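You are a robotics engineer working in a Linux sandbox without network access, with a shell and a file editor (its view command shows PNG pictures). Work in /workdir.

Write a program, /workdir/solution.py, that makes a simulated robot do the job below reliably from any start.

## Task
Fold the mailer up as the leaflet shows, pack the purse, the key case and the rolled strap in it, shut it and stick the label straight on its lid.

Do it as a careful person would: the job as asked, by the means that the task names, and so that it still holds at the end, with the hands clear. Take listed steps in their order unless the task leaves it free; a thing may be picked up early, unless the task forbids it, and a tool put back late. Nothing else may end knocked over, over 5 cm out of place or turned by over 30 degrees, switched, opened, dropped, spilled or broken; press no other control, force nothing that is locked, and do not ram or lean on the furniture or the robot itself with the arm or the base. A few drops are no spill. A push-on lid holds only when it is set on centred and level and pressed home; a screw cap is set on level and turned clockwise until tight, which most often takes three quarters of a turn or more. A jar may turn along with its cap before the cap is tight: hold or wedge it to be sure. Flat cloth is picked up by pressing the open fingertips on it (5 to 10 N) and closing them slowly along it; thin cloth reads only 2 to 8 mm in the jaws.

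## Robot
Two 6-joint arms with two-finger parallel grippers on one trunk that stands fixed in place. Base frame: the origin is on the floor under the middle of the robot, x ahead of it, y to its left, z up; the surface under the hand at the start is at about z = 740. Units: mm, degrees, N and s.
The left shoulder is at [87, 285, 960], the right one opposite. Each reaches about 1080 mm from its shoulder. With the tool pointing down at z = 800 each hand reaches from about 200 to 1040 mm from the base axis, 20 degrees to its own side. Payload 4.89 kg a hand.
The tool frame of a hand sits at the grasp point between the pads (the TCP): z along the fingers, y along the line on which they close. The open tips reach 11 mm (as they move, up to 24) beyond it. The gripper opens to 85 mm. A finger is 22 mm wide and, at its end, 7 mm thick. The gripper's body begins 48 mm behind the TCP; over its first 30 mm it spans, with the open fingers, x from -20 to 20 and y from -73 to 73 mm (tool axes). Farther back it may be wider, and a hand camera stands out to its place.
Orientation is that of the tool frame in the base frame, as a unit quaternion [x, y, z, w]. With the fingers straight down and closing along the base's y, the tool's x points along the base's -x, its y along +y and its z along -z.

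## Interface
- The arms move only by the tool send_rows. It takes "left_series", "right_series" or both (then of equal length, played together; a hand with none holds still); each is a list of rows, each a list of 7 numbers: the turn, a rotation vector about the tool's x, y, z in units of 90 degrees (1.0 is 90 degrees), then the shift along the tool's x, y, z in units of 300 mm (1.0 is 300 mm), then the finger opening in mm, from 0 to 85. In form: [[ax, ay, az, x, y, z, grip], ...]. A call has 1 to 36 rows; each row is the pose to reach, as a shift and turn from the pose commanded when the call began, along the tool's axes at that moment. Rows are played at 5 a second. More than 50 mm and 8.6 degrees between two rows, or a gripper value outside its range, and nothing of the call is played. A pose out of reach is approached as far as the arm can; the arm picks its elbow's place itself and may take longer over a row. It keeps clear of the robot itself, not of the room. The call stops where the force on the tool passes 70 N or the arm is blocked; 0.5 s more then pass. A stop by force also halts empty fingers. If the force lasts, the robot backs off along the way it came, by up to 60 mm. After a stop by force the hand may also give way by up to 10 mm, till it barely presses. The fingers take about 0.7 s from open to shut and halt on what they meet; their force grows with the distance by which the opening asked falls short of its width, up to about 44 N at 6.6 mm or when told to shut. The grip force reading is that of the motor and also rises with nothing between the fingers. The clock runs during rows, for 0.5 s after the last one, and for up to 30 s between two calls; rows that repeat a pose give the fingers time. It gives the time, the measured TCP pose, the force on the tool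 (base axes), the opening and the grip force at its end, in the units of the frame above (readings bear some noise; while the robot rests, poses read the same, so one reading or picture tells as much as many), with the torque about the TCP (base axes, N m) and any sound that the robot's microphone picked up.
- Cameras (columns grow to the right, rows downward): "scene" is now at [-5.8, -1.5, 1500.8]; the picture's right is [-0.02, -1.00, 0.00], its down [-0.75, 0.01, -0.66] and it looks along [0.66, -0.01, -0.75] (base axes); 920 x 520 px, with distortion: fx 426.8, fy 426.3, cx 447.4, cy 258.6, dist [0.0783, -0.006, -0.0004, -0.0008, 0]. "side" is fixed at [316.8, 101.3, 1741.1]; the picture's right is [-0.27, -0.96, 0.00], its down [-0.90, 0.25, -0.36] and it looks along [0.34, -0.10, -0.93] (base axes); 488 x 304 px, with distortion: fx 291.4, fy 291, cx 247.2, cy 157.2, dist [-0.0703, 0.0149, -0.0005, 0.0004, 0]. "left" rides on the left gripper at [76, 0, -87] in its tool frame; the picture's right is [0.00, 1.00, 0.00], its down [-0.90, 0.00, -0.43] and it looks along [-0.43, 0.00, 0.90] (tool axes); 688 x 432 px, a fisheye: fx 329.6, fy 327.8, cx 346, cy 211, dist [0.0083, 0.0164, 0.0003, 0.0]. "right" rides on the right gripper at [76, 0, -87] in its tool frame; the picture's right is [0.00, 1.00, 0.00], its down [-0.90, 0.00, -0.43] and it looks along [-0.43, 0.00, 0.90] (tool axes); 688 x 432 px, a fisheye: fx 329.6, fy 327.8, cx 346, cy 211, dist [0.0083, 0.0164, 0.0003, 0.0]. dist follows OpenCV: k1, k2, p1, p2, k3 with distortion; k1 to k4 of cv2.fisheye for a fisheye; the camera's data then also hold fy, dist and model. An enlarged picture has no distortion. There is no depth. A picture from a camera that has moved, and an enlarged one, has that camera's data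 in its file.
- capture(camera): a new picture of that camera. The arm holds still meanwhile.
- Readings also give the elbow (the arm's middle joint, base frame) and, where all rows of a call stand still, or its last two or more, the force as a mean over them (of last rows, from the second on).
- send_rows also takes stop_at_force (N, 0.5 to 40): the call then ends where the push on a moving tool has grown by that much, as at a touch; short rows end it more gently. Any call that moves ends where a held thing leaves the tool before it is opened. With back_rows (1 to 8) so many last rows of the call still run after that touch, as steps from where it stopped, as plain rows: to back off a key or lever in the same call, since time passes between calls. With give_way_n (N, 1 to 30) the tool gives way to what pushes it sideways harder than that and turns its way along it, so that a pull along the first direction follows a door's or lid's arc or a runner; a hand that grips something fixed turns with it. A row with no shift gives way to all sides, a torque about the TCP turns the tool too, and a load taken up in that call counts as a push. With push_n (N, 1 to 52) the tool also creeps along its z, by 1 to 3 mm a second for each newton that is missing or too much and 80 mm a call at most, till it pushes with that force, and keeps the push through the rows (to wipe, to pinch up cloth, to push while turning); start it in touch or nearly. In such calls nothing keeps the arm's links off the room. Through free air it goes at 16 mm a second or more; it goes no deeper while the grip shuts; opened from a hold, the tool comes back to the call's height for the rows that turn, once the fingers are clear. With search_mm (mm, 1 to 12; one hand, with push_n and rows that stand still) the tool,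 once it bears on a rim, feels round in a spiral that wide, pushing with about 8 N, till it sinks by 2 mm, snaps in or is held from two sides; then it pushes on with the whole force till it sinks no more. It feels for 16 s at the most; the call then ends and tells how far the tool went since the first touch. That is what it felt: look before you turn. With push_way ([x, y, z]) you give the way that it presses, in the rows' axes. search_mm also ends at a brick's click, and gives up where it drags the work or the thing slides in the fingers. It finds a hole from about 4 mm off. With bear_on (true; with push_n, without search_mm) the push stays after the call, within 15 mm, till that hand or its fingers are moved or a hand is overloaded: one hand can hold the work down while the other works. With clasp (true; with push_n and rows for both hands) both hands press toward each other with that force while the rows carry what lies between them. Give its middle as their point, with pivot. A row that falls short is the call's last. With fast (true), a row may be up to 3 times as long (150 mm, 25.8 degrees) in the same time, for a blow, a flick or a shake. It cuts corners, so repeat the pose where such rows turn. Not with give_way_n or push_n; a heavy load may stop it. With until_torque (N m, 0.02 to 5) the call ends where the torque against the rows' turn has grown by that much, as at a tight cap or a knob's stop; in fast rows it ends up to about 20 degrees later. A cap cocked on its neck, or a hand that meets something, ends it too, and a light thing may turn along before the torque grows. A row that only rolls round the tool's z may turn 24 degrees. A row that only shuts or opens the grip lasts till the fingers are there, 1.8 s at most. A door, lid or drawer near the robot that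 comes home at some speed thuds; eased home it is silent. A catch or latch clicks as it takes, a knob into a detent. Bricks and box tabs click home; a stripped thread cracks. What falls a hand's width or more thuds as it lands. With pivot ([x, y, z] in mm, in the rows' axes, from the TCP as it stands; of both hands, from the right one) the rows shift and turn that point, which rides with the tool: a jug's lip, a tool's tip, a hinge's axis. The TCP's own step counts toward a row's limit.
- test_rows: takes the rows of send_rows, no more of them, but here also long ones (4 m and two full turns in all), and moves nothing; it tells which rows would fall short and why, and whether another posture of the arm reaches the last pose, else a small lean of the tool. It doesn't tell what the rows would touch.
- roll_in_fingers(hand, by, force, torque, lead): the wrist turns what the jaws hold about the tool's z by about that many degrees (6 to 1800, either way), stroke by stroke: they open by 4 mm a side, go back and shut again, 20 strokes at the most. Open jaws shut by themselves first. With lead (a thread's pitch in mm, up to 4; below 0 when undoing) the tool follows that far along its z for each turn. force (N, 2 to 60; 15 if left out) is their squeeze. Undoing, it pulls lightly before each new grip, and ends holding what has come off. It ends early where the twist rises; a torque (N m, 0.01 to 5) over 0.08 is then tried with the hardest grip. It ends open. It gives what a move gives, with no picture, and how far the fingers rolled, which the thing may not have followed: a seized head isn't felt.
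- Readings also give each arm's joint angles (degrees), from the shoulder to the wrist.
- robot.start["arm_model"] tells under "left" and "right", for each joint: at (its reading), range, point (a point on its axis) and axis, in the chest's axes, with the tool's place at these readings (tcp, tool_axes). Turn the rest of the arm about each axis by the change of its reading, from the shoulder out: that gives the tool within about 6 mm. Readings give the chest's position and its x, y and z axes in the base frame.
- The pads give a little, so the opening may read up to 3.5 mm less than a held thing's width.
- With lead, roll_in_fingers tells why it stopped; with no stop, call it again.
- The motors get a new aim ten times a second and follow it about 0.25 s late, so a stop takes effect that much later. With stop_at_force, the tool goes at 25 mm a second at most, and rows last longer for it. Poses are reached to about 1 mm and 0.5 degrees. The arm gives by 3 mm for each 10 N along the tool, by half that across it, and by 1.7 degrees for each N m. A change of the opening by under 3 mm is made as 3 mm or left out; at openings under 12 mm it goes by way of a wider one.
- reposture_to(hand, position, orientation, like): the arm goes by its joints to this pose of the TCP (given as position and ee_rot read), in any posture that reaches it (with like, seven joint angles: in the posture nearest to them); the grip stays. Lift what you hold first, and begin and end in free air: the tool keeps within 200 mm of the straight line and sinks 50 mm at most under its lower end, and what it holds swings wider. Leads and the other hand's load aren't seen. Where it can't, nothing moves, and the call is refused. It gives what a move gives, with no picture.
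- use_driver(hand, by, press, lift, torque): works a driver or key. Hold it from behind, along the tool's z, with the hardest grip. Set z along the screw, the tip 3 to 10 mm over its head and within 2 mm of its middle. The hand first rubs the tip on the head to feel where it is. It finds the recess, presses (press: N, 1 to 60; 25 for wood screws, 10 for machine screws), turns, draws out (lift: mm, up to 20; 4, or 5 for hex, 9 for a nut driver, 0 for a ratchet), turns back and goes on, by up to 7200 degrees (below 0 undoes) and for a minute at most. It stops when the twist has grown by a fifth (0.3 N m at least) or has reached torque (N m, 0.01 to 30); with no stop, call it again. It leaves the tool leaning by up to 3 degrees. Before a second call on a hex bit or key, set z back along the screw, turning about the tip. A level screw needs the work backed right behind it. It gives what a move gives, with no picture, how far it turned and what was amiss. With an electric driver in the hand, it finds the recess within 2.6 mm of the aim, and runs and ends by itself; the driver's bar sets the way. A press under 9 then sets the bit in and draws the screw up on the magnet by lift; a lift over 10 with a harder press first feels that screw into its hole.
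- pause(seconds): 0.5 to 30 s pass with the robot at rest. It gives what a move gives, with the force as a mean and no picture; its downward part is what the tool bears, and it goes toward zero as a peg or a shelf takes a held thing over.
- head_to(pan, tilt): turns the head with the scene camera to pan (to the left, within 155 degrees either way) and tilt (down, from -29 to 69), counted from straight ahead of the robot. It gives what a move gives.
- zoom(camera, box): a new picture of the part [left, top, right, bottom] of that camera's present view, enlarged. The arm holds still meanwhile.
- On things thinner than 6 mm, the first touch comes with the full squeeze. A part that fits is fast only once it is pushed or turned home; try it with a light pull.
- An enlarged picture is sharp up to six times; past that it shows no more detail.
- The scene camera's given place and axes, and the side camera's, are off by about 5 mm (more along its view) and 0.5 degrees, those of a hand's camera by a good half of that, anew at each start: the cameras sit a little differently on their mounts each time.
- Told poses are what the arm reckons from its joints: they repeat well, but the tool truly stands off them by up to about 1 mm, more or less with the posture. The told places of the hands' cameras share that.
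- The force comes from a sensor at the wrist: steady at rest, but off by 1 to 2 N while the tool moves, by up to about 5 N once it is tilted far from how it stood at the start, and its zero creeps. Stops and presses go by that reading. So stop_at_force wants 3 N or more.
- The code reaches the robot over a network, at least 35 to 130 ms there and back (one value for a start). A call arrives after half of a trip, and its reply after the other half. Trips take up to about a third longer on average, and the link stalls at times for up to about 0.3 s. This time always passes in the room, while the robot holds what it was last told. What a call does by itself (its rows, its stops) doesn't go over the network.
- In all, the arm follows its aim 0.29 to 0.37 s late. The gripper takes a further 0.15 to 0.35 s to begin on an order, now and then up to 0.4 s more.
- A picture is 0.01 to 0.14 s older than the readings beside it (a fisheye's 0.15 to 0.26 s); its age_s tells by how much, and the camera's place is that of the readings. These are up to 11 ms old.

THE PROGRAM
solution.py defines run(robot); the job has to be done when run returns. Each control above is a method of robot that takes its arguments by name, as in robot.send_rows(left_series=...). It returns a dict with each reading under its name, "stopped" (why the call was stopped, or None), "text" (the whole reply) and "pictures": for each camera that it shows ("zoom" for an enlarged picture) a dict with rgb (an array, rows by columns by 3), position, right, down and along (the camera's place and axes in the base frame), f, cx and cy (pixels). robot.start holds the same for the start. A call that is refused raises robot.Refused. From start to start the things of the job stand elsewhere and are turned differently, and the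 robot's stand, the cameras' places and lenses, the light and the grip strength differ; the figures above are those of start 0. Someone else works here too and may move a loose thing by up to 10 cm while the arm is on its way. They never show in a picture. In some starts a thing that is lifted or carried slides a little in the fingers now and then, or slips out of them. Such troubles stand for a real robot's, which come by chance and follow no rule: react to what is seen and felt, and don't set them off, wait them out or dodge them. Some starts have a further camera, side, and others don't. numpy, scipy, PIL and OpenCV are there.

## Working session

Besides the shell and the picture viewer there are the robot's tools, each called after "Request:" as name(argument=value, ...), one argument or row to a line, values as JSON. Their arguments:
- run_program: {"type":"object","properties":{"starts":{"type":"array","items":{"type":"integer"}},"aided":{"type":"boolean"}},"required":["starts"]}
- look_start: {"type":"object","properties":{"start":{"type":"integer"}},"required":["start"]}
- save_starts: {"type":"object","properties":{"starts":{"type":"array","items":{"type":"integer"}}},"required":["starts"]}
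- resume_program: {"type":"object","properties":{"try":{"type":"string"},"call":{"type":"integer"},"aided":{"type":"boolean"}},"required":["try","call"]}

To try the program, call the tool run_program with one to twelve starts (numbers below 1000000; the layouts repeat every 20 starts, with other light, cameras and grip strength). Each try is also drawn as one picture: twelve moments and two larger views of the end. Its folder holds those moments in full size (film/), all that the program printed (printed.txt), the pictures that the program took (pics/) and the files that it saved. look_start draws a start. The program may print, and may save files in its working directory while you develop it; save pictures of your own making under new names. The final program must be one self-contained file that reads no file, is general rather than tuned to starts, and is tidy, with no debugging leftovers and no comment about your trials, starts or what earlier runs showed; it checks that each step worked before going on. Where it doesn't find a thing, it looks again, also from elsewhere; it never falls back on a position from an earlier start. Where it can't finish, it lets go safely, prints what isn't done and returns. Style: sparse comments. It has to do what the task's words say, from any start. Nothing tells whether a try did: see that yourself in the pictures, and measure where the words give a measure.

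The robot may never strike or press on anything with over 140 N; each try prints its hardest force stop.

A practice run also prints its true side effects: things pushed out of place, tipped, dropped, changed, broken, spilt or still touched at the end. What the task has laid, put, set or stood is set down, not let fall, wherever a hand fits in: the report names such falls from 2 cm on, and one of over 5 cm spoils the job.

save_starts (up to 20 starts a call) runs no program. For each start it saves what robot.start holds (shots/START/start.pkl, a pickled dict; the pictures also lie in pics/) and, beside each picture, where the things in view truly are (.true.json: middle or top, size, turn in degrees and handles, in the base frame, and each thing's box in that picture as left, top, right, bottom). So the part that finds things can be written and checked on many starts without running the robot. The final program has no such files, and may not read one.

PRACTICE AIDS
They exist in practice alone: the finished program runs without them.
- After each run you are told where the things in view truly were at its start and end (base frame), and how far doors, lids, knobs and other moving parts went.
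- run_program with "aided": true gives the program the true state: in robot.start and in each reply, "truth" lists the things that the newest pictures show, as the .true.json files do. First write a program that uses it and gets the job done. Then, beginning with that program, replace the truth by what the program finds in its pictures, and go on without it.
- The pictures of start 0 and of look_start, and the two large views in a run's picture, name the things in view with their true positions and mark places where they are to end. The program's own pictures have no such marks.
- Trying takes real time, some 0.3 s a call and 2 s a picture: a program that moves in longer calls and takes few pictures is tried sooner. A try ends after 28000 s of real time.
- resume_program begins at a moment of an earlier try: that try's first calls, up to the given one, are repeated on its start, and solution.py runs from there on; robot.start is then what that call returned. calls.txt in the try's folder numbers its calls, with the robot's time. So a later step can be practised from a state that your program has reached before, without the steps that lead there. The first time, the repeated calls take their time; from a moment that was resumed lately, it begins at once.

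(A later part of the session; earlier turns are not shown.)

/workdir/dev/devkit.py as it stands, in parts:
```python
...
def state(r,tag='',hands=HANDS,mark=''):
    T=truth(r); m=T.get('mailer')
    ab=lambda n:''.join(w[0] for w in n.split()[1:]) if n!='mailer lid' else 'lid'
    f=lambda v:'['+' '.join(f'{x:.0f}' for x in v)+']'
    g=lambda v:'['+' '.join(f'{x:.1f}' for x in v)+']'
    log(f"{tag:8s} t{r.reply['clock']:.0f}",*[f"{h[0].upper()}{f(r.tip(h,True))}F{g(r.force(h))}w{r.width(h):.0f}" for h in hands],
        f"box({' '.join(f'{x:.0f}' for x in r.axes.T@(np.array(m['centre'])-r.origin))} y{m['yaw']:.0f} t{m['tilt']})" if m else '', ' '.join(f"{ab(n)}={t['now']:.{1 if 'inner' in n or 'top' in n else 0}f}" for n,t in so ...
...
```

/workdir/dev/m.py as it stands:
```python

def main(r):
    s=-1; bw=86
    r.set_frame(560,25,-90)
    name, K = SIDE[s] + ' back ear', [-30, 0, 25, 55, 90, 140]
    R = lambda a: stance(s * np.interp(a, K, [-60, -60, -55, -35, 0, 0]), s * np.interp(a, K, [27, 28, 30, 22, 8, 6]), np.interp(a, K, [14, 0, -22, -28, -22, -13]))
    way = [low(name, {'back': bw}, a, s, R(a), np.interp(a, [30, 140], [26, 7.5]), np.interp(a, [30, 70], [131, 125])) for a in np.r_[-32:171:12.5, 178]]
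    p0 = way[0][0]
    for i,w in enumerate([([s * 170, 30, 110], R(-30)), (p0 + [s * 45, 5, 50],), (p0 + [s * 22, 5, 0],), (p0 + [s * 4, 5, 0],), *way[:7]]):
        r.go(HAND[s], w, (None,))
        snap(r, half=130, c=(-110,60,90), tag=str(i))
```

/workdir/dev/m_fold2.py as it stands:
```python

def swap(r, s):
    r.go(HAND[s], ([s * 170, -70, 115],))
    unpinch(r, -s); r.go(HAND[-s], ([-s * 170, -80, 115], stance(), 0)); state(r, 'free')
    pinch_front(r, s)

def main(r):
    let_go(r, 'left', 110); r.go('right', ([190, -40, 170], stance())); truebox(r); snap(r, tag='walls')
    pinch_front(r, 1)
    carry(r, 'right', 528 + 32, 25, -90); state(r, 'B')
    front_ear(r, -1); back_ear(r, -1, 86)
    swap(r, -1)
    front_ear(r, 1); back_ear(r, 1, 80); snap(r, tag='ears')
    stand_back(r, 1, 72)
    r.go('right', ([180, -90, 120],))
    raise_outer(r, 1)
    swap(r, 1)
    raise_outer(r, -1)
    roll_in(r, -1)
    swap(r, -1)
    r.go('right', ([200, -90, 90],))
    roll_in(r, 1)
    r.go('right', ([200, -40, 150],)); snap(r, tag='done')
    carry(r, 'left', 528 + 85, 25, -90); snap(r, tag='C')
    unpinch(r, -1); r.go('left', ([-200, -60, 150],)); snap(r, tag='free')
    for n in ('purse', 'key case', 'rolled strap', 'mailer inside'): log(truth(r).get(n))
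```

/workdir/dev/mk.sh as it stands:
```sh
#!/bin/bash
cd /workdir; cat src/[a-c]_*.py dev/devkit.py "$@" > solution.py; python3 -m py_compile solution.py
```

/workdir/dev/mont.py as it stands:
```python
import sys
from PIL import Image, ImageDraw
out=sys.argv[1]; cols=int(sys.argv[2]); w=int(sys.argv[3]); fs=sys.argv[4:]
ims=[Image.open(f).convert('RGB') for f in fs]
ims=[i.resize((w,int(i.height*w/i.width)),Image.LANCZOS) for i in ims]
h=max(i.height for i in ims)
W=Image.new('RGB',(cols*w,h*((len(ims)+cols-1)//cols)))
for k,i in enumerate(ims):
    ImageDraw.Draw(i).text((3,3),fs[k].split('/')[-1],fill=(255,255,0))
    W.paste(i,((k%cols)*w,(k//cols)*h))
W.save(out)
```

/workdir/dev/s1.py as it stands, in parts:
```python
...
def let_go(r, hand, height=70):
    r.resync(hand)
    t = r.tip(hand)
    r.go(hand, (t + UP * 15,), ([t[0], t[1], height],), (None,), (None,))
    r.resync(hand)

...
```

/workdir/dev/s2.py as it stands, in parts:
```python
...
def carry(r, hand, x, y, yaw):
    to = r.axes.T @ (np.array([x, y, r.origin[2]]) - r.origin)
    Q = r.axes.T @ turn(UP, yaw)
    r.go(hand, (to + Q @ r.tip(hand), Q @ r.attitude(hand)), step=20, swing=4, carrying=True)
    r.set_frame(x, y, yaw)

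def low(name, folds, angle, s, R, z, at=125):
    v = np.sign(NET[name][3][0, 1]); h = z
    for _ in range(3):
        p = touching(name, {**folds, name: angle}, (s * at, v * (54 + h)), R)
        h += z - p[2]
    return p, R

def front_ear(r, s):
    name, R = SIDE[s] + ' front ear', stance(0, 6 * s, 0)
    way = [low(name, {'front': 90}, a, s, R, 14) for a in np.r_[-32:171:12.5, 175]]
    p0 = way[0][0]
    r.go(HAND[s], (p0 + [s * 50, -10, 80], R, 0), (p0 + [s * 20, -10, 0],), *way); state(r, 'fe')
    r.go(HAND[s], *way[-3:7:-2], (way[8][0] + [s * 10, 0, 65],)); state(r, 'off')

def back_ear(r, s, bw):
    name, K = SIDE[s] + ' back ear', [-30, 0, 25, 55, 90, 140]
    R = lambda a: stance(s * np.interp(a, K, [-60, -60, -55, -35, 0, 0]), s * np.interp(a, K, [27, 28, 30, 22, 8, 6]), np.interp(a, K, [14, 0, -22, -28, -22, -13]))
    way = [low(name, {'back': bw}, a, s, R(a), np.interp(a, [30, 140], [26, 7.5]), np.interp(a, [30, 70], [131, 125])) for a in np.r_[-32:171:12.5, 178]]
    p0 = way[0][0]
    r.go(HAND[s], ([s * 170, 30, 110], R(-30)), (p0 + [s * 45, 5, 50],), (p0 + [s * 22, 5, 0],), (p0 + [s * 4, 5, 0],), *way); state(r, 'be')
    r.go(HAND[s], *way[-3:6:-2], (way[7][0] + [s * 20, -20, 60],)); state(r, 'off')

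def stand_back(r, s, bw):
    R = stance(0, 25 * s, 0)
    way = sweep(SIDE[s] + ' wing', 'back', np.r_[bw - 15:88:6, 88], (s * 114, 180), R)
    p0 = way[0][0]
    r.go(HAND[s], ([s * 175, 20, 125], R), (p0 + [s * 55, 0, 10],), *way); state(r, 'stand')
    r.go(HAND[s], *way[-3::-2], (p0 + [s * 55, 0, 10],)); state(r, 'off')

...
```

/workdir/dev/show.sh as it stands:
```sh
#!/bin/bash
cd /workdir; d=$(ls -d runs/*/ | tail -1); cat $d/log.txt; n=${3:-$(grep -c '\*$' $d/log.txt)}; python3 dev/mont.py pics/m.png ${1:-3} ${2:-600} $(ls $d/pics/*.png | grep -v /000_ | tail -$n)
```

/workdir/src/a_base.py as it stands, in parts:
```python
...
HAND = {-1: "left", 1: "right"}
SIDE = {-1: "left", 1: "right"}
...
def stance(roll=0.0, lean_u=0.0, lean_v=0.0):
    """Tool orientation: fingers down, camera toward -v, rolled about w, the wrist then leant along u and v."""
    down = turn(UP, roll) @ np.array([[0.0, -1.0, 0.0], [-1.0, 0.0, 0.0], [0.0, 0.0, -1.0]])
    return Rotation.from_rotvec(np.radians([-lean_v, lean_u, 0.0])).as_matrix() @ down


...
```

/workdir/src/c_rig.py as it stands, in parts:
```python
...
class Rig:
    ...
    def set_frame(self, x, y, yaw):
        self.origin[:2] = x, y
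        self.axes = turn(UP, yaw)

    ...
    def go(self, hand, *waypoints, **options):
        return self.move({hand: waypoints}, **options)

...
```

```bash
cd /workdir; python3 - <<'EOF'
s=open('dev/s2.py').read()
a=s.index('def back_ear'); b=s.index('def stand_back')
s=s[:a]+'''def back_ear(r, s, bw):
    name, K = SIDE[s] + ' back ear', [-10, 15, 35, 60, 90, 140]
    R = lambda a: stance(0, s * np.interp(a, K, [41, 41, 38, 24, 8, 6]), np.interp(a, K, [8, -3, -15, -23, -18, -13]))
    way = [low(name, {'back': bw}, a, s, R(a), np.interp(a, [60, 140], [12, 7.5]), np.interp(a, [30, 70], [128, 126])) for a in np.r_[-7:171:12.5, 178]]
    p0 = way[0][0] + [0, 24, 0]
    r.go(HAND[s], ([s * 175, 30, 100], R(-10)), (p0 + [s * 32, 0, 60],), (p0 + [s * 15, 0, 12],), (p0,), *way); state(r, 'be')
    r.go(HAND[s], *way[-3:4:-2], (way[5][0] + [s * 20, -20, 60],)); state(r, 'off')

'''+s[b:]
open('dev/s2.py','w').write(s)
s=open('dev/m_fold2.py').read()
a=s.index('    let_go(r'); b=s.index('    swap(r, -1)')
s=s[:a]+"    r.set_frame(560, 25, -90)\n    back_ear(r, -1, 86)\n"+s[b:]
s=s.replace("front_ear(r, 1); back_ear(r, 1, 80);","front_ear(r, 1); r.go('right', ([150, -40, 100],)); carry(r, 'left', 555, 30, -108); back_ear(r, 1, 82); carry(r, 'left', 560, 25, -90);")
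open('dev/m.py','w').write(s)
EOF
dev/mk.sh dev/s1.py dev/s2.py dev/m.py
```

```text
(no output)
```

Request:
resume_program(
  try="036_start0",
  call=36,
  aided=true,
)

```text
start 0: the program ran to its end; ended at 240 s after 50 calls; force stops 0; side effects: none; picture: runs/038_start0/film.png
truly, at the start (base frame, mm): mailer middle [637.0, 42.0, 741.0], turned -81.0 degrees; purse middle [617.0, 347.0, 758.0], turned -77.0 degrees; mailer inside top [641.0, 43.0, 743.0], turned -81.0 degrees; key case middle [702.0, 357.0, 758.0], turned -88.0 degrees; rolled strap middle [786.0, 366.0, 759.0], turned 97.0 degrees; label middle [633.0, -272.0, 815.0], turned -82.0 degrees; label feeder middle [692.0, -263.0, 777.0], turned -82.0 degrees; mailer right inner wall middle [665.0, -138.0, 741.0], turned to 0.0 degrees (shut 90.0, open 0.0); mailer right wall top middle [660.0, -108.0, 741.0], turned to 0.0 degrees (shut 90.0, open 0.0); mailer right front ear middle [575.0, -82.0, 741.0], turned to -0.0 degrees (shut 90.0, open 0.0); mailer right outer wall middle [655.0, -77.0, 741.0], turned to -0.0 degrees (shut 90.0, open 0.0); mailer right back ear middle [734.0, -58.0, 741.0], turned to 0.0 degrees (shut 90.0, open 0.0); mailer front wall middle [557.0, 30.0, 741.0], turned to -0.0 degrees (shut 90.0, open 0.0); mailer left inner wall middle [610.0, 222.0, 741.0], turned to 0.0 degrees (shut 90.0, open 0.0); order board middle [702.0, 357.0, 744.0], turned -83.0 degrees; mailer right lid wing middle [813.0, -34.0, 741.0], turned to 0.0 degrees (shut 90.0, open 0.0)
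truly, at the end (base frame, mm): mailer middle [613.0, 24.0, 741.0], turned -90.0 degrees; purse middle [617.0, 347.0, 758.0], turned -77.0 degrees; mailer inside top [617.0, 24.0, 743.0], turned -90.0 degrees; key case middle [702.0, 357.0, 758.0], turned -88.0 degrees; rolled strap middle [786.0, 366.0, 759.0], turned 97.0 degrees; label middle [633.0, -272.0, 815.0], turned -82.0 degrees; mailer left inner wall middle [613.0, 141.0, 806.0], turned to 39.7 degrees (shut 90.0, open 0.0); mailer left wall top middle [613.0, 158.0, 782.0], turned to 46.9 degrees (shut 90.0, open 0.0); mailer right inner wall middle [613.0, -80.0, 805.0], turned to 49.1 degrees (shut 90.0, open 0.0); mailer right wall top middle [613.0, -104.0, 788.0], turned to 48.1 degrees (shut 90.0, open 0.0); mailer left lid wing middle [679.0, 126.0, 849.0], turned to 0.4 degrees (shut 90.0, open 0.0); mailer left front ear middle [581.0, 115.0, 769.0], turned to 88.5 degrees (shut 90.0, open 0.0); mailer left outer wall middle [613.0, 138.0, 760.0], turned to 42.1 degrees (shut 90.0, open 0.0); mailer right front ear middle [581.0, -66.0, 769.0], turned to 89.0 degrees (shut 90.0, open 0.0); mailer right lid wing middle [679.0, -78.0, 849.0], turned to 0.2 degrees (shut 90.0, open 0.0); mailer right outer wall middle [613.0, -87.0, 763.0], turned to 50.6 degrees (shut 90.0, open 0.0)
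truly, parts that move: mailer right inner wall turns from 90 (shut) to 0 (open) degrees: 0 at the start, 0 to 88 on the way, 49.1 at the end; mailer right wall top turns from 90 (shut) to 0 (open) degrees: 0 at the start, 0 to 87.3 on the way, 48.1 at the end; mailer right front ear turns from 90 (shut) to 0 (open) degrees: -0 at the start, -8 to 172 on the way, 89 at the end; mailer right outer wall turns from 90 (shut) to 0 (open) degrees: -0 at the start, -0 to 90.4 on the way, 50.6 at the end; mailer right back ear turns from 90 (shut) to 0 (open) degrees: 0 at the start, -12.9 to 172 on the way, 88.3 at the end; mailer front wall turns from 90 (shut) to 0 (open) degrees: -0 at the start, -0 to 90.1 on the way, 85.6 at the end; mailer left inner wall turns from 90 (shut) to 0 (open) degrees: 0 at the start, 0 to 75.7 on the way, 39.7 at the end; mailer right lid wing turns from 90 (shut) to 0 (open) degrees: 0 at the start, 0 to 0.3 on the way, 0.2 at the end
```

```bash
cd /workdir; dev/show.sh 3 600 | cut -c1-220
```

```text
start    t114 L[-128 -26 79]F[0.0 0.6 -0.9]w0 R[45 -53 23]F[-0.2 0.7 -0.5]w3 box(0 0 2 y-90 t0) fw=90 lbe=-13 lfe=89 rfe=-8
be       t120 L[-53 42 8]F[-1.1 -3.0 1.1]w0 R[45 -53 23]F[0.4 2.8 -0.1]w3 box(2 1 2 y-91 t1) bw=73 fw=89 lbe=172 lfe=89 rfe=-8
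off      t122 L[-145 13 72]F[0.7 0.1 -0.6]w0 R[45 -54 23]F[-0.2 0.3 -0.7]w3 box(1 -0 2 y-90 t0) fw=90 lbe=89 lfe=89 rfe=-8
free     t129 L[-170 -70 115]F[0.7 -0.1 -0.8]w0 R[171 -79 114]F[-0.8 -0.1 -0.5]w0 box(1 -0 1 y-90 t0) lbe=89 lfe=89 rfe=-8
pinch    t134 L[-45 -54 22]F[0.7 -0.2 -0.8]w3 R[171 -79 114]F[-0.8 -0.2 -0.5]w0 box(0 0 2 y-90 t0) bw=73 fw=90 lbe=89 lfe=88 rfe=-8
fe       t139 L[-46 -54 22]F[-1.0 -1.8 -0.5]w3 R[55 -37 13]F[1.5 2.4 -0.7]w0 box(-0 -1 2 y-90 t0) bw=74 fw=90 lbe=89 lfe=88 rbe=-13 rfe=172
off      t141 L[-45 -54 22]F[0.5 0.5 -0.7]w3 R[129 -27 78]F[-0.4 0.0 -0.6]w0 box(0 0 2 y-90 t0) fw=90 lbe=89 lfe=88 rfe=89
be       t150 L[-46 -53 23]F[-0.0 3.9 -1.1]w3 R[53 43 7]F[1.3 -4.0 0.2]w0 box(-1 3 2 y-107 t1) bw=73 fw=89 lbe=89 lfe=88 rbe=172 rfe=89
off      t152 L[-45 -54 22]F[0.6 0.7 -0.9]w3 R[145 15 71]F[-0.5 -0.8 -1.2]w0 box(1 0 2 y-108 t0) fw=90 lbe=89 lfe=88 rbe=90 rfe=89
ears     t154 L[-45 -54 22]F[0.7 0.8 -0.8]w3 R[138 -36 71]F[-0.5 -0.8 -1.6]w0 box(1 -0 2 y-90 t0) fw=90 lbe=89 lfe=88 rbe=90 rfe=89*
stand    t158 L[-45 -54 22]F[0.5 -0.1 -1.1]w3 R[114 72 126]F[-0.1 0.7 -0.5]w0 box(1 -0 2 y-90 t0) bw=87 fw=90 lbe=89 lfe=88 rbe=90
off      t160 L[-45 -54 22]F[0.5 0.2 -1.0]w3 R[168 144 103]F[-1.0 0.1 -0.8]w0 box(1 -0 2 y-90 t0) bw=87 fw=90 lbe=89 lfe=88
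outer    t167 L[-45 -54 22]F[0.1 0.4 -0.6]w3 R[101 -38 97]F[0.2 -1.7 -1.1]w0 box(0 0 2 y-90 t0) fw=90 lbe=89 lfe=88 rfe=89 riw=4.6 row=89 rwt=5.3*
off      t169 L[-45 -54 22]F[1.1 -0.2 -0.6]w3 R[213 -96 39]F[-0.3 -1.9 -1.4]w0 box(1 -0 2 y-90 t0) bw=85 fw=90 lbe=89 lfe=88
free     t176 L[-170 -80 116]F[0.5 0.2 -0.3]w0 R[171 -69 115]F[-0.8 -1.5 -1.6]w0 box(1 -0 1 y-90 t0) lfe=88 rfe=89 row=42
pinch    t181 L[-170 -80 116]F[0.5 -0.0 -0.6]w0 R[46 -53 22]F[-0.5 -0.2 -0.3]w3 box(2 -0 2 y-90 t0) bw=84 fw=90 lfe=88 rbe=89 rfe=89 row=42
outer    t186 L[-100 -39 98]F[-1.1 -0.1 0.6]w0 R[46 -54 22]F[0.2 -0.2 -0.2]w3 box(2 -0 2 y-90 t0) fw=90 lfe=89 liw=4.5 low=89 lwt=5.2 rbe=89 rfe=89 row=42*
off      t188 L[-213 -97 40]F[0.0 0.5 0.7]w0 R[46 -54 22]F[-0.1 0.0 0.5]w3 box(2 -0 2 y-90 t0) bw=84 fw=90 lfe=89 rbe=89 rfe=89 row=42
over     t194 L[-80 -5 56]F[0.3 -0.7 1.8]w55 R[46 -54 22]F[-0.6 0.4 -0.6]w3 box(2 -0 2 y-90 t0) fw=90 lbe=90 lfe=90 liw=12.0 low=90 lwt=82.1 rbe=89 rfe=89 row=42
in       t198 L[-87 -3 33]F[4.1 0.9 2.4]w17 R[45 -54 22]F[-2.7 0.2 -0.3]w3 box(1 -0 1 y-90 t0) fw=90 lbe=89 lfe=89 liw=69.6 low=89 lwt=92.5 rbe=89 rfe=89 row=42
pinch    t199 L[-88 -3 33]F[5.9 -0.3 2.8]w16 R[44 -54 22]F[-4.8 0.5 -0.3]w3 box(0 0 1 y-90 t0) fw=90 lbe=89 lfe=89 liw=75.5 low=89 lwt=88.5 rbe=89 rfe=89 row=42
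stroke   t202 L[-87 -2 30]F[-0.3 -14.2 64.0]w17 R[44 -54 22]F[-5.5 3.5 -0.5]w3 box(0 0 1 y-90 t0) fw=90 lbe=89 lfe=89 liw=75.7 low=89 lwt=88.4 rbe=89 rfe=89 row=42
off      t204 L[-89 -3 80]F[0.3 0.2 -0.3]w24 R[46 -54 22]F[-0.2 0.1 -0.2]w3 box(1 -0 2 y-90 t0) fw=90 lbe=88 lfe=89 liw=42.1 low=50 lwt=50.5 rbe=89 rfe=89 row=41
free     t211 L[-170 -69 115]F[0.6 -0.0 -0.1]w24 R[170 -79 115]F[-1.1 0.2 -0.7]w0 box(1 -0 1 y-90 t0) lfe=89 liw=39.7 low=42 lwt=46.9 rfe=89 row=41
pinch    t216 L[-45 -54 22]F[0.8 -0.2 -0.5]w3 R[170 -79 114]F[-0.9 -0.3 -0.4]w0 box(1 -0 2 y-90 t0) bw=82 fw=90 lbe=88 lfe=88 liw=39.7 low=42 lwt=46.9 rfe=89
over     t222 L[-46 -54 22]F[-0.2 0.4 -0.6]w3 R[79 -4 55]F[0.6 -0.3 2.4]w55 box(0 0 2 y-90 t0) fw=90 lfe=88 liw=39.7 low=42 rbe=90 rfe=90 riw=15.8 row=90 rwt=79.2
in       t226 L[-45 -54 22]F[2.8 -0.0 -0.4]w3 R[87 -3 32]F[-2.9 -0.8 2.3]w17 box(1 -0 1 y-90 t0) fw=90 lfe=88 liw=39.7 low=42 rbe=89 rfe=89 riw=77.2 row=89 rwt=87.3
pinch    t227 L[-45 -54 22]F[3.6 0.3 -0.5]w3 R[88 -3 33]F[-3.5 -1.0 1.8]w15 box(2 -0 2 y-90 t0) fw=90 lfe=88 liw=39.7 low=42 rbe=89 rfe=89 riw=85.4 row=89 rwt=81.9
stroke   t230 L[-45 -54 22]F[4.6 2.9 -0.7]w3 R[87 -2 28]F[1.1 -13.0 59.0]w16 box(1 -0 1 y-90 t0) fw=90 lfe=88 liw=39.7 low=42 rbe=90 rfe=90 riw=88.0 row=90 rwt=79.4
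off      t232 L[-45 -54 22]F[1.3 -0.0 -0.4]w3 R[90 -3 79]F[-0.4 -0.4 -1.3]w24 box(1 -0 2 y-90 t0) fw=90 lfe=88 liw=39.7 low=42 rbe=88 rfe=89 riw=49.1 row=51 rwt=48.1
done     t234 L[-45 -54 22]F[1.2 0.1 -0.5]w3 R[200 -39 149]F[-1.1 0.1 -0.7]w24 box(1 -0 2 y-90 t0) bw=84 fw=90 lbe=88 lfe=88 liw=39.7 low=42 lwt=46.9 rfe=89*
C        t235 L[-45 -54 22]F[0.5 -0.3 -0.6]w3 R[200 -92 149]F[-1.0 -0.2 -1.0]w24 box(1 -0 2 y-90 t0) bw=84 fw=90 lbe=88 lfe=88 liw=39.7 low=42 lwt=46.9 rfe=89*
free     t240 L[-200 -60 150]F[0.4 -0.3 -0.8]w40 R[200 -92 149]F[-1.1 0.2 -0.5]w24 box(1 -0 1 y-90 t0) lfe=88 liw=39.7 low=42 lwt=46.9 rfe=89 riw=49.1 row=51 rwt=48.1*
{'name': 'purse', 'centre': [617.0, 347.0, 758.0], 'size': [56.0, 50.0, 19.0], 'yaw': -77.0, 'tilt': 0, 'foot_top_z': [749.0, 767.0]}
{'name': 'key case', 'centre': [702.0, 357.0, 758.0], 'size': [72.0, 34.0, 18.0], 'yaw': -88.0, 'tilt': 0, 'foot_top_z': [749.0, 767.0]}
{'name': 'rolled strap', 'centre': [786.0, 366.0, 759.0], 'size': [52.0, 52.0, 20.0], 'yaw': 97.0, 'tilt': 0, 'foot_top_z': [749.0, 769.0]}
{'name': 'mailer inside', 'top': [617.0, 24.0, 743.0], 'size': [142.0, 81.0], 'yaw': -90.0}
```

View /workdir/pics/m.png

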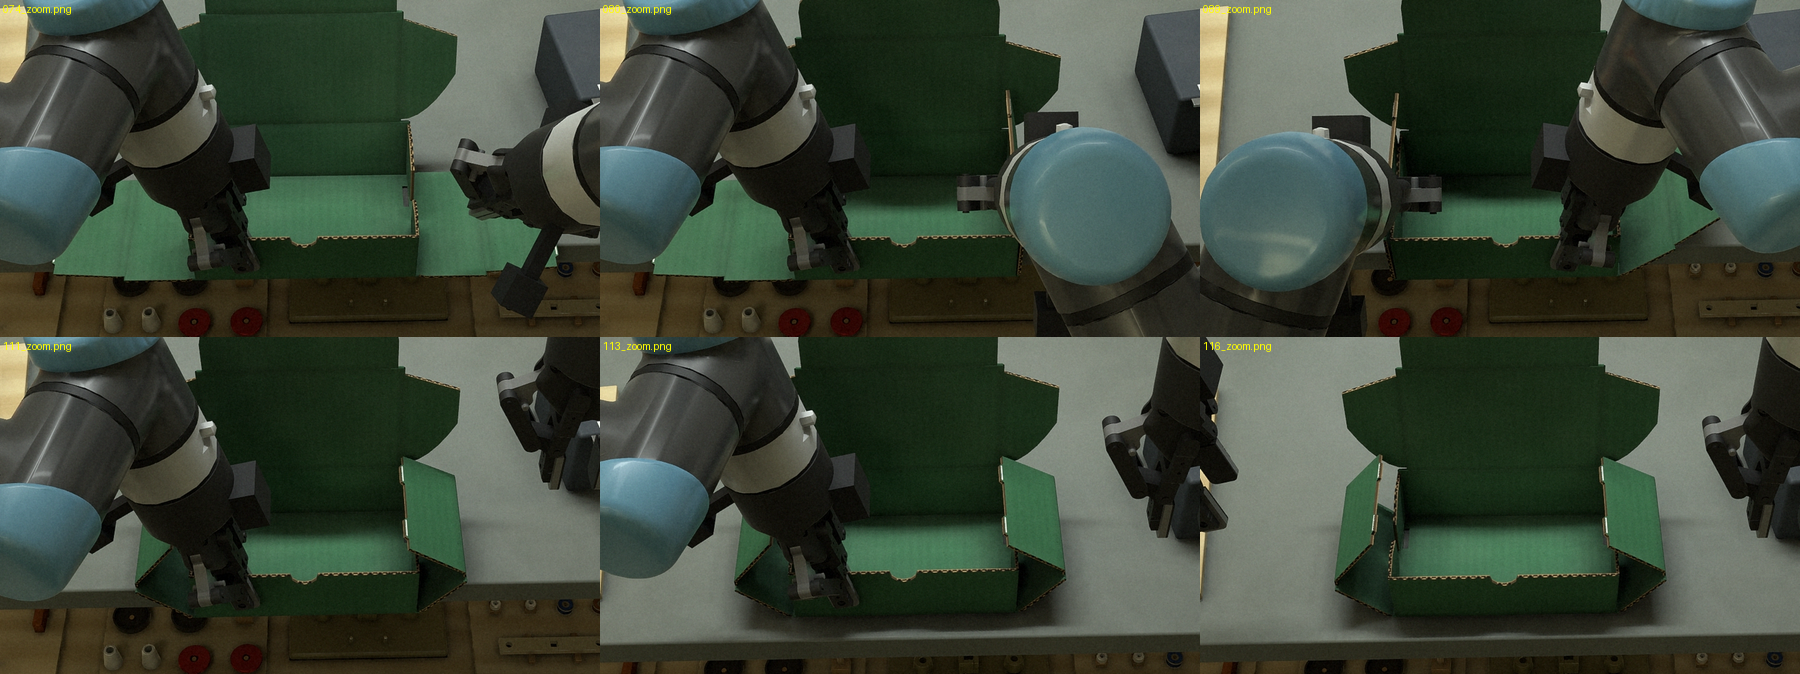

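```bash
cd /workdir; for n in 030 031 032; do echo == $n; cat runs/${n}_start0/log.txt | cut -c1-210 | tail -28; done; ls runs/032_start0
```

```text
== 030
d4       t195 L[-88 -5 14]F[-4.5 -3.8 15.1]w9 R[45 -54 21]F[2.3 1.4 -0.3]w3 box(2 -0 1 y-90 t0) bw=83 fw=90 lbe=90 lfe=90 liw=109.4 llw=6 low=90 lwt=70.8 rfe=92
d5       t196 L[-88 -5 14]F[-5.4 -4.8 19.8]w9 R[45 -54 21]F[2.4 1.4 -0.5]w3 box(2 -0 1 y-90 t0) bw=83 fw=90 lbe=90 lfe=90 liw=109.4 llw=6 low=90 lwt=70.8 rfe=92
d6       t196 L[-88 -5 14]F[-5.4 -6.3 25.0]w9 R[45 -54 21]F[2.4 1.6 -0.4]w3 box(2 -0 1 y-90 t0) bw=83 fw=90 lbe=90 lfe=90 liw=109.4 llw=6 low=90 lwt=70.8 rfe=92
d7       t198 L[-88 -4 14]F[-6.1 -7.3 29.4]w9 R[45 -54 21]F[2.2 1.8 -0.3]w3 box(2 -0 1 y-90 t0) bw=83 fw=90 lbe=90 lfe=90 liw=109.3 llw=6 low=90 lwt=70.8 rfe=92
clock: 197.5
left_position: [555.5, 113.0, 777.9]
left_ee_rot: [0.003, 1.0, 0.003, 0.001]
left_force: [-7.3, 6.1, 29.4]
left_wrist_torque: [0.28, 0.2, -0.15]
left_grip_width: 9.4
left_gripper_force: 43.9
left_joint angles: [18.7, 31.3, 0.0, 109.5, 140.7, 90.4, 18.4]
left_elbow: [266.9, 342.9, 1323.0]
right_position: [505.8, -26.0, 784.9]
right_ee_rot: [-0.7, 0.703, 0.084, 0.087]
right_force: [1.8, -2.2, -0.3]
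right_wrist_torque: [-0.75, -0.04, -0.15]
right_grip_width: 2.9
right_gripper_force: 38.9
right_joint angles: [23.2, 30.1, 0.0, 114.2, 150.0, 77.4, -66.0]
right_elbow: [253.0, -330.0, 1328.0]
left joints allow a turn about the tool's z of: [190.0, -150.0]
chest position: [-0.5, 0.2, 960.0]
chest axes: [[1.0, 0.0, 0.0006], [0.0, 1.0, 0.0], [-0.0006, 0.0, 1.0]]
head pan, tilt: [-1.0, 49.0]
open     t200 L[-87 -5 3]F[1.4 0.2 3.2]w24 R[44 -54 22]F[-2.0 -0.1 -0.5]w3 box(-0 -1 2 y-90 t0) bw=83 fw=90 lbe=89 lfe=89 liw=103.2 llw=6 low=89 lwt=65.1 rfe=92
off      t203 L[-208 -6 132]F[0.5 0.2 -0.3]w24 R[43 -53 28]F[-2.6 1.1 10.0]w3 box(-5 1 23 y-89 t13) bw=85 fw=93 liw=64.6 llw=6 low=52 lwt=43.2 rbe=-31 rfe=92 row=12*
later    t214 L[-208 -6 132]F[0.7 0.4 -0.6]w24 R[43 -53 28]F[-2.1 0.4 9.6]w3 box(-5 1 22 y-90 t12) bw=85 fw=93 liw=64.6 llw=6 low=52 lwt=43.2 rbe=-31 rfe=92 row=12*
== 031
start    t195 L[-208 -6 148]F[0.8 0.2 -0.1]w30 R[44 -54 23]F[-0.6 -0.1 -0.2]w3 box(0 0 4 y-90 t1) bw=83 fw=90 lfe=90 liw=108.5 llw=6 rbe=-30 rfe=92
peek     t195 L[-208 -6 148]F[0.8 0.2 -0.1]w30 R[44 -54 23]F[-0.6 -0.1 -0.2]w3 box(0 0 4 y-90 t1) bw=83 fw=90 lfe=90 liw=108.5 llw=6 rbe=-30 rfe=92
peek     t199 L[-110 1 89]F[0.8 -0.2 -0.6]w61 R[44 -54 23]F[-0.1 0.1 -0.3]w3 box(0 0 4 y-90 t1) bw=83 fw=90 lbe=90 lfe=90 liw=108.5 llw=6 low=90 lwt=70.3 rfe=92
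peek     t202 L[-125 0 70]F[0.1 0.2 0.2]w61 R[44 -54 23]F[-0.5 0.2 -0.4]w3 box(0 0 4 y-90 t1) fw=90 lbe=90 lfe=90 liw=108.5 llw=6 low=90 lwt=70.3 rfe=92
peek     t205 L[-90 1 89]F[0.2 -0.2 -0.1]w61 R[44 -54 23]F[-0.5 0.1 -0.4]w3 box(0 0 4 y-90 t1) bw=82 fw=90 lfe=90 liw=108.5 llw=6 low=90 lwt=70.3 rfe=92
peek     t208 L[-90 -10 75]F[0.1 -0.0 0.8]w61 R[44 -54 23]F[-0.4 -0.1 -0.4]w3 box(0 0 4 y-90 t1) bw=82 fw=90 lfe=90 liw=108.5 llw=6 low=90 lwt=70.3 rfe=92
== 032
start    t181 L[-77 -4 33]F[1.1 0.3 2.0]w36 R[44 -53 22]F[-1.7 -1.3 0.2]w3 box(0 0 3 y-90 t1) bw=82 fw=90 lbe=90 lfe=90 liw=64.1 llw=6 low=90 lwt=72.9 rfe=92
w14      t183 L[-88 -4 29]F[3.7 -0.4 1.9]w15 R[44 -54 22]F[-2.8 0.6 -0.1]w3 box(0 0 3 y-90 t1) bw=83 fw=90 lbe=89 lfe=89 liw=93.3 llw=6 low=89 lwt=76.8 rfe=92
pinch    t185 L[-89 -3 29]F[2.4 -2.1 1.6]w9 R[44 -54 22]F[-2.8 1.6 -0.3]w3 box(1 -0 3 y-90 t1) bw=83 fw=90 lbe=90 lfe=90 liw=110.7 llw=6 low=90 lwt=69.3 rfe=92
17.4
d0       t186 L[-89 -3 27]F[1.2 -1.8 3.7]w9 R[45 -54 21]F[-3.1 1.5 -0.4]w3 box(1 -0 2 y-90 t0) bw=83 fw=90 lbe=90 lfe=90 liw=110.3 llw=6 low=90 lwt=69.8 rfe=92
d1       t186 L[-89 -3 27]F[2.5 -2.6 9.3]w9 R[45 -54 21]F[-2.0 1.7 -0.4]w3 box(2 -0 1 y-90 t0) bw=83 fw=90 lbe=90 lfe=90 liw=110.1 llw=6 low=90 lwt=69.9 rfe=92
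d2       t188 L[-89 -3 27]F[1.6 -4.3 16.4]w9 R[45 -54 21]F[-1.5 2.2 -0.4]w3 box(2 -0 1 y-90 t0) bw=83 fw=90 lbe=90 lfe=90 liw=109.9 llw=6 low=90 lwt=70.2 rfe=92
d3       t188 L[-89 -3 25]F[1.2 -4.3 20.2]w10 R[45 -54 21]F[-1.3 2.1 -0.3]w3 box(2 -0 1 y-90 t0) bw=83 fw=90 lbe=90 lfe=90 liw=106.6 llw=6 low=90 lwt=73.6 rfe=92
d4       t189 L[-89 -2 23]F[1.4 -4.0 20.7]w10 R[45 -54 21]F[-1.7 2.3 -0.2]w3 box(2 -0 1 y-90 t0) bw=83 fw=90 lbe=90 lfe=90 liw=105.2 llw=6 low=90 lwt=75.1 rfe=92
d5       t190 L[-89 -2 20]F[1.4 -1.7 21.0]w10 R[45 -54 21]F[-1.4 2.2 -0.3]w3 box(2 -0 1 y-90 t0) bw=83 fw=90 lbe=90 lfe=90 liw=103.8 llw=6 low=90 lwt=76.5 rfe=92
d6       t191 L[-89 -2 16]F[-0.9 -1.7 21.0]w10 R[45 -54 21]F[-1.6 2.1 -0.2]w3 box(2 -0 1 y-90 t0) bw=83 fw=90 lbe=90 lfe=90 liw=102.6 llw=6 low=90 lwt=77.7 rfe=92
d7       t192 L[-89 -1 14]F[1.5 -1.7 20.9]w10 R[45 -54 21]F[-1.8 2.5 -0.5]w3 box(2 -0 1 y-90 t0) bw=83 fw=90 lbe=90 lfe=90 liw=101.3 llw=6 low=90 lwt=79.1 rfe=92
   > heard: click, click
d8       t193 L[-89 -1 11]F[1.3 -0.7 21.3]w10 R[45 -54 21]F[-1.2 1.6 -0.5]w3 box(2 -0 1 y-90 t0) bw=83 fw=90 lbe=90 lfe=90 liw=100.3 llw=6 low=90 lwt=80.1 rfe=92
d9       t194 L[-89 -1 8]F[1.6 -0.4 21.3]w10 R[45 -54 21]F[-1.9 1.4 -0.4]w3 box(2 -0 1 y-90 t0) bw=87 fw=90 lbe=90 lfe=90 liw=100.2 llw=6 low=90 lwt=80.3 rfe=92
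relax    t195 L[-89 -1 8]F[0.6 -1.2 2.5]w9 R[45 -54 22]F[-0.4 0.6 -0.3]w3 box(2 -0 2 y-90 t0) bw=88 fw=90 lbe=90 lfe=90 liw=100.2 llw=6 low=90 lwt=80.3 rfe=92
open     t197 L[-89 -1 7]F[0.4 -0.0 -0.1]w24 R[44 -54 22]F[-0.2 0.2 0.0]w3 box(1 -0 3 y-90 t1) bw=88 fw=90 lbe=90 lfe=90 liw=100.2 llw=6 low=90 lwt=79.0 rfe=92
off      t200 L[-208 -0 117]F[0.5 0.2 -0.3]w24 R[44 -54 22]F[-0.5 0.6 -0.7]w3 box(1 -0 3 y-90 t1) bw=88 fw=90 lfe=90 llw=6 rbe=-30 rfe=92*
calls.txt
film
film.png
log.txt
pics
printed.txt
solution.py
```

```bash
cd /workdir; for n in 027 028 029; do echo == $n; grep -v "^left\|^right\|^chest\|^head\|^clock" runs/${n}_start0/log.txt | cut -c1-200 | tail -22; done; grep -n "def roll_in" -A22 runs/029_start0/solution.py; grep -n "^def main" -A30 runs/029_start0/solution.py
```

```text
== 027
start    t34 L[-56 27 2]F[-1.1 -3.5 24.3]w51 R[55 -147 59]F[-0.3 -0.7 -1.3]w0 box(0 0 1 y-88 t0) bw=37
hold     t40 L[-45 22 2]F[-3.4 -12.0 41.1]w0 R[55 -148 59]F[0.3 -0.8 -0.7]w0 box(0 0 1 y-88 t0) bw=37
fw       t45 L[-44 23 2]F[-1.6 -7.4 40.2]w0 R[50 -27 37]F[-0.1 -4.4 0.0]w0 box(1 1 1 y-87 t0) bw=37 fw=131
 off     t48 L[-44 24 2]F[-1.7 -6.9 40.1]w0 R[50 -92 26]F[-0.3 -1.0 -0.4]w0 box(1 2 1 y-87 t0) bw=37 fw=66
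again    t51 L[-44 24 2]F[-1.4 -6.6 40.1]w0 R[50 -27 35]F[-0.3 -4.3 0.3]w0 box(1 2 1 y-87 t0) bw=37 fw=132
 off     t53 L[-44 24 2]F[-1.4 -6.5 40.1]w0 R[50 -92 26]F[-0.0 -1.3 -1.1]w0 box(1 2 1 y-87 t0) bw=37 fw=70
long     t67 L[-45 24 2]F[-1.0 -4.6 39.3]w0 R[50 -27 36]F[-0.3 -2.5 0.8]w0 box(1 2 1 y-87 t0) bw=37 fw=131
 off     t69 L[-45 24 2]F[-0.7 -4.5 39.1]w0 R[50 -91 26]F[-0.0 -0.9 -0.9]w0 box(1 2 1 y-87 t0) bw=37 fw=77
to150    t73 L[-44 25 2]F[-0.3 -3.3 38.8]w0 R[50 -20 28]F[-0.2 -6.7 6.4]w0 box(1 3 1 y-87 t0) bw=37 fw=142 lfe=-14 rfe=-14
 off     t76 L[-44 25 2]F[-0.4 -3.3 39.5]w0 R[50 -91 26]F[-0.3 -1.1 -0.3]w0 box(1 3 1 y-87 t0) bw=37 fw=80 lfe=-2 rfe=-2
to160    t80 L[-44 25 2]F[0.2 -1.7 38.1]w0 R[50 -17 25]F[1.1 -11.5 13.0]w0 box(1 3 1 y-87 t0) bw=37 fw=147 lfe=-27 rfe=-27
 off     t84 L[-44 25 2]F[-0.3 -2.5 39.2]w0 R[50 -92 26]F[-0.4 -1.0 -1.2]w0 box(1 3 1 y-87 t0) bw=37 fw=83 lfe=-12 rfe=-12
to168    t87 L[-44 25 2]F[-0.1 -1.0 37.7]w0 R[50 -15 22]F[-0.1 -9.6 14.7]w0 box(1 3 1 y-87 t0) bw=37 fw=152 lfe=-44 rfe=-44
 off     t91 L[-44 25 2]F[-0.3 -2.2 39.2]w0 R[50 -91 26]F[0.6 -1.2 -1.5]w0 box(1 3 1 y-87 t0) bw=37 fw=86 lfe=-25 rfe=-25
to175    t95 L[-44 25 2]F[0.3 -0.8 37.5]w0 R[50 -14 17]F[0.9 -9.2 14.7]w0 box(1 4 1 y-87 t0) bw=37 fw=158 lfe=-69 rfe=-69
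 off     t100 L[-44 25 2]F[-0.1 -2.0 39.0]w0 R[50 -91 26]F[-0.2 -0.8 -1.1]w0 box(1 4 1 y-87 t0) bw=37 fw=89 lfe=-32 rfe=-32
to182    t104 L[-44 25 2]F[0.7 -1.8 39.7]w0 R[50 -13 16]F[2.0 -11.1 21.9]w0 box(1 4 1 y-87 t0) bw=37 fw=160 lfe=-75 rfe=-75
 off     t108 L[-44 25 2]F[0.7 -2.8 41.0]w0 R[50 -92 26]F[-0.3 -1.2 -1.2]w0 box(1 4 1 y-87 t0) bw=37 fw=92 lfe=-36 rfe=-36
to190    t113 L[-44 25 2]F[1.1 -0.7 39.3]w0 R[50 -13 16]F[3.6 -13.2 32.7]w0 box(1 4 1 y-87 t0) bw=37 fw=161 lfe=-78 rfe=-78
 off     t117 L[-44 25 2]F[0.7 -2.1 40.9]w0 R[50 -92 26]F[-0.2 -1.2 -1.1]w0 box(1 4 1 y-87 t0) bw=37 fw=94 lfe=-40 rfe=-40
== 028
fe       t118 L[-46 -54 23]F[-0.2 -1.7 -0.1]w3 R[55 -37 14]F[0.7 2.0 -1.0]w0 box(-0 -1 2 y-91 t0) bw=92 fw=90 lfe=-22 rbe=-35 rfe=172
off      t119 L[-45 -54 23]F[0.7 0.2 -0.7]w3 R[128 -28 78]F[-0.2 -0.5 0.1]w0 box(0 0 2 y-90 t0) bw=91 fw=90 lfe=-22 rfe=92
be       t126 L[-46 -54 23]F[0.4 0.5 0.9]w3 R[53 41 7]F[0.3 -0.8 -0.1]w0 box(0 0 3 y-90 t1) bw=79 fw=90 lfe=-22 rbe=-35 rfe=92
off      t128 L[-46 -54 23]F[0.4 0.4 0.3]w3 R[148 19 82]F[-0.7 -1.2 -1.2]w0 box(0 0 4 y-90 t2) fw=91 lfe=-22 rbe=-35 rfe=92
free     t133 L[-171 -90 110]F[0.5 0.1 -0.7]w40 R[169 -60 110]F[-0.3 -1.0 -1.2]w0 box(0 0 2 y-90 t0) lfe=-22 rfe=92
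pinch    t138 L[-171 -90 110]F[0.8 0.2 -1.1]w40 R[44 -54 22]F[-0.4 0.1 0.2]w3 box(-0 -1 2 y-90 t0) bw=79 fw=90 lfe=-22 rbe=-35 rfe=92
fe       t145 L[-56 -38 14]F[-0.7 1.5 -0.6]w0 R[44 -55 22]F[0.3 -1.1 0.0]w3 box(-0 -1 2 y-90 t0) bw=79 fw=90 lbe=-27 lfe=172 rfe=92
off      t147 L[-129 -27 79]F[0.2 0.1 -0.5]w0 R[44 -54 22]F[-0.4 0.0 -0.1]w3 box(-0 -1 2 y-90 t0) bw=79 fw=90 lfe=89 rfe=92
be       t153 L[-54 42 8]F[-0.6 -3.5 -0.4]w0 R[45 -53 22]F[0.4 3.6 -0.6]w3 box(2 2 2 y-91 t0) bw=79 fw=89 lbe=172 lfe=88 rfe=92
off      t155 L[-150 21 82]F[0.1 0.4 -0.1]w0 R[44 -54 22]F[-0.3 0.1 -0.3]w3 box(1 -1 2 y-90 t0) fw=90 lbe=89 lfe=88 rfe=92
ears     t155 L[-150 21 82]F[0.1 0.4 -0.1]w0 R[44 -54 22]F[-0.3 0.1 -0.3]w3 box(1 -1 2 y-90 t0) fw=90 lbe=89 lfe=88 rfe=92*
stand    t160 L[-109 53 114]F[1.3 1.4 -1.0]w0 R[44 -54 21]F[-0.4 -0.5 -0.6]w3 box(-0 -1 3 y-90 t1) bw=92 fw=91 lbe=89 llw=4 lid=3 rbe=-30 rfe=92
off      t161 L[-163 141 87]F[1.5 0.1 -1.1]w0 R[44 -54 22]F[0.0 0.2 -0.5]w3 box(0 0 2 y-90 t0) bw=92 fw=90 lfe=88 rbe=-30 rfe=92
outer    t169 L[-102 -40 98]F[-1.1 0.1 0.9]w0 R[44 -54 23]F[-0.0 -0.1 1.9]w3 box(-0 -1 4 y-90 t1) bw=80 fw=90 lbe=89 lfe=89 liw=5 low=88 lwt=6 rfe=92*
off      t171 L[-213 -97 39]F[-0.1 0.8 1.2]w0 R[44 -54 22]F[0.1 0.1 0.3]w3 box(0 0 4 y-90 t1) bw=80 fw=90 lfe=89 rbe=-30 rfe=92
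up       t175 L[-135 -5 102]F[-0.3 -0.4 -0.1]w55 R[44 -54 23]F[-0.1 -0.1 1.2]w3 box(1 -0 4 y-90 t2) fw=90 lbe=89 lfe=89 liw=4 llw=6 low=85 lwt=4 rfe=92
over     t178 L[-79 -5 56]F[-0.6 -0.3 3.0]w55 R[45 -54 22]F[0.2 0.1 -0.7]w3 box(1 -0 3 y-90 t1) bw=81 fw=90 lbe=90 lfe=90 liw=36 llw=6 low=90 lwt=62 rfe=92*
half     t181 L[-78 -5 33]F[1.0 0.5 2.0]w36 R[44 -54 22]F[-1.7 -1.2 0.4]w3 box(-0 -1 3 y-90 t1) bw=82 fw=90 lbe=90 lfe=90 liw=64 llw=6 low=90 lwt=73 rfe=92*
   > stopped in row 12 (left hand): the held thing left the tool; the commanded pose is now the measured one
down     t188 L[-88 -5 18]F[-0.6 0.2 -0.5]w14 R[44 -54 23]F[1.0 -0.0 -0.2]w3 box(0 0 4 y-90 t1) bw=83 fw=90 lbe=89 lfe=90 liw=107 llw=6 low=90 lwt=70 rfe=92*
pinch    t190 L[-89 -5 17]F[-3.3 0.5 0.3]w9 R[45 -54 23]F[2.8 -0.5 0.2]w3 box(1 -0 4 y-90 t1) bw=83 fw=90 lbe=90 lfe=90 liw=110 llw=6 low=90 lwt=70 rfe=92*
off      t195 L[-208 -6 148]F[0.7 -0.0 -0.4]w30 R[44 -54 23]F[-0.1 -0.3 0.0]w3 box(0 0 4 y-90 t1) bw=83 fw=90 lfe=90 liw=108 llw=6 rbe=-30 rfe=92*
== 029
start    t195 L[-208 -6 148]F[0.8 0.2 -0.1]w30 R[44 -54 23]F[-0.6 -0.1 -0.2]w3 box(0 0 4 y-90 t1) bw=83 fw=90 lfe=90 liw=108 llw=6 rbe=-30 rfe=92
over     t197 L[-90 1 65]F[0.3 -0.3 -0.5]w0 R[44 -54 23]F[-0.2 0.4 -0.2]w3 box(0 0 4 y-90 t1) fw=90 lbe=90 lfe=90 liw=108 llw=6 low=90 lwt=70 rfe=92
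z60      t198 L[-90 0 60]F[-0.7 0.0 2.7]w0 R[44 -54 22]F[0.0 0.5 -0.7]w3 box(1 -0 2 y-90 t1) fw=90 lbe=90 lfe=90 liw=109 llw=6 low=90 lwt=70 rfe=92
z57      t199 L[-91 0 58]F[1.0 -0.6 5.1]w0 R[44 -54 22]F[-0.3 0.5 -0.5]w3 box(1 -0 2 y-90 t0) fw=90 lbe=90 lfe=90 liw=109 llw=6 low=90 lwt=70 rfe=92
z55      t200 L[-91 0 58]F[0.7 -1.5 9.9]w0 R[44 -54 21]F[-0.7 0.4 -0.7]w3 box(1 -0 1 y-90 t0) fw=90 lbe=90 lfe=90 liw=109 llw=6 low=90 lwt=70 rfe=92
z53      t201 L[-91 0 58]F[0.3 -2.6 15.2]w0 R[44 -54 21]F[-0.7 0.7 -0.3]w3 box(1 -0 1 y-90 t0) fw=90 lbe=90 lfe=90 liw=109 llw=6 low=90 lwt=70 rfe=92
z51      t202 L[-91 0 58]F[-0.0 -4.1 19.9]w0 R[44 -54 22]F[-0.6 1.3 -0.8]w3 box(1 -0 1 y-90 t0) fw=90 lbe=90 lfe=90 liw=109 llw=6 low=90 lwt=70 rfe=92
z49      t204 L[-91 0 58]F[-0.0 -5.4 24.9]w0 R[44 -54 22]F[-0.8 1.7 -0.4]w3 box(1 -0 1 y-90 t0) fw=90 lbe=90 lfe=90 liw=108 llw=6 low=90 lwt=70 rfe=92
off      t205 L[-200 -20 140]F[1.3 -0.0 -1.1]w0 R[44 -54 22]F[-0.1 0.2 -0.6]w3 box(0 0 3 y-90 t1) bw=83 fw=90 lfe=89 liw=64 llw=6 lwt=43 rbe=-30 rfe=92*
3.92 times; it has an f, cx and cy of its own
[{'name': 'mailer left inner wall', 'centre': [560.0, 126.0, 805.0], 'handles': [[560.0, 108.0, 812.0]], 'moves': 'turns', 'axis': [1.0, 0.0, 0.0], 'pivot': [560.0, 151.0, 796.0], 'now': 64.2, 'shut_o
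         t205 L[-200 -20 140]F[1.3 -0.0 -1.1]w0 R[44 -54 22]F[-0.1 0.2 -0.6]w3 box(0 0 3 y-90 t1) bw=83 fw=90 lfe=89 liw=64 llw=6 lwt=43 rbe=-30 rfe=92*
         t209 L[-130 -9 139]F[0.5 -0.5 -0.8]w0 R[44 -54 22]F[-0.7 0.0 -0.5]w3 box(0 0 3 y-90 t1) bw=83 fw=90 liw=64 llw=6 low=52 lwt=43 rbe=-30 rfe=92*
434:def roll_in(r, s):
435-    side, hand = SIDE[s], HAND[s]
436-    R = stance()
437-    def at(outer, over, grip):
438-        top = min(90, over * 0.55)
439-        folds = {side + ' outer': outer, side + ' top': top, side + ' inner': over - top}
440-        a = np.radians(outer)
441-        return touching(side + ' inner', folds, (s * (206.5 - 13 * np.sin(a) + 10 * np.cos(a)), np.interp(outer, [60, 90], [-10, -5])), R, grip, finger=s), R, grip
442-    way = [at(a, 0, np.interp(a, [40, 80], [15, 55])) for a in np.r_[30:91:10]] + [at(90, a, 55) for a in np.r_[10:101:10]]
443-    def pinch(over):
444-        p, _, g = at(90, over, 55)
445-        for _ in range(3):
446-            g = max(0, min(55, 95 - s * p[0] + g / 2)); p = at(90, over, g)[0]
447-        return p, R, g
448-    last = [pinch(a) for a in np.r_[110:176:6.5]]
449-    p0 = way[0][0]
450-    r.go(hand, (p0 + [s * 5, -60, 10], R, 15), (p0 + [s * 5, 0, 0],), *way[:7]); state(r, 'up')
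451-    r.go(hand, *way[7:]); snap(r, tag='over')
452-    r.go(hand, *[w for w in last[:5] for _ in (0, 1)]); snap(r, tag='half')
453-    r.go(hand, *[w for w in last[5:] for _ in (0, 1)]); snap(r, tag='down')
454-    r.go(hand, (None, None, 0), (None,), (None,), (None,)); snap(r, tag='pinch')
455-    r.go(hand, (None, None, 30), (None,), (None,)); r.shift(hand, [0, 0, 90]); r.shift(hand, [s * 120, 0, 40]); snap(r, tag='off')
456-
459:def main(r):
460-    r.set_frame(560, 25, -90)
461-    r.go('left', ([-100, 0, 100], stance(0, -12), 0), ([-90, 0, 66],), (None,), (None,)); state(r, 'over')
462-    for z in (60, 57, 55, 53, 51, 49):
463-        r.go('left', ([-90, 0, z],), (None,)); state(r, f'z{z}')
464-    r.go('left', ([-90, 0, 90],), ([-200, -20, 140],)); snap(r, tag='off')
465-    log(r.reply['text'])
466-    log([t for t in r.reply['truth'] if 'inner' in t['name']])
467-    r.reply = {**r.reply, **r.robot.zoom(camera='scene', box=[360, 300, 440, 350])}; state(r, mark='*')
468-    r.go('left', ([-130, -10, 140], stance(90, -10)), (None,), (None,)); r.reply = {**r.reply, **r.robot.capture(camera='left')}; state(r, mark='*')
```

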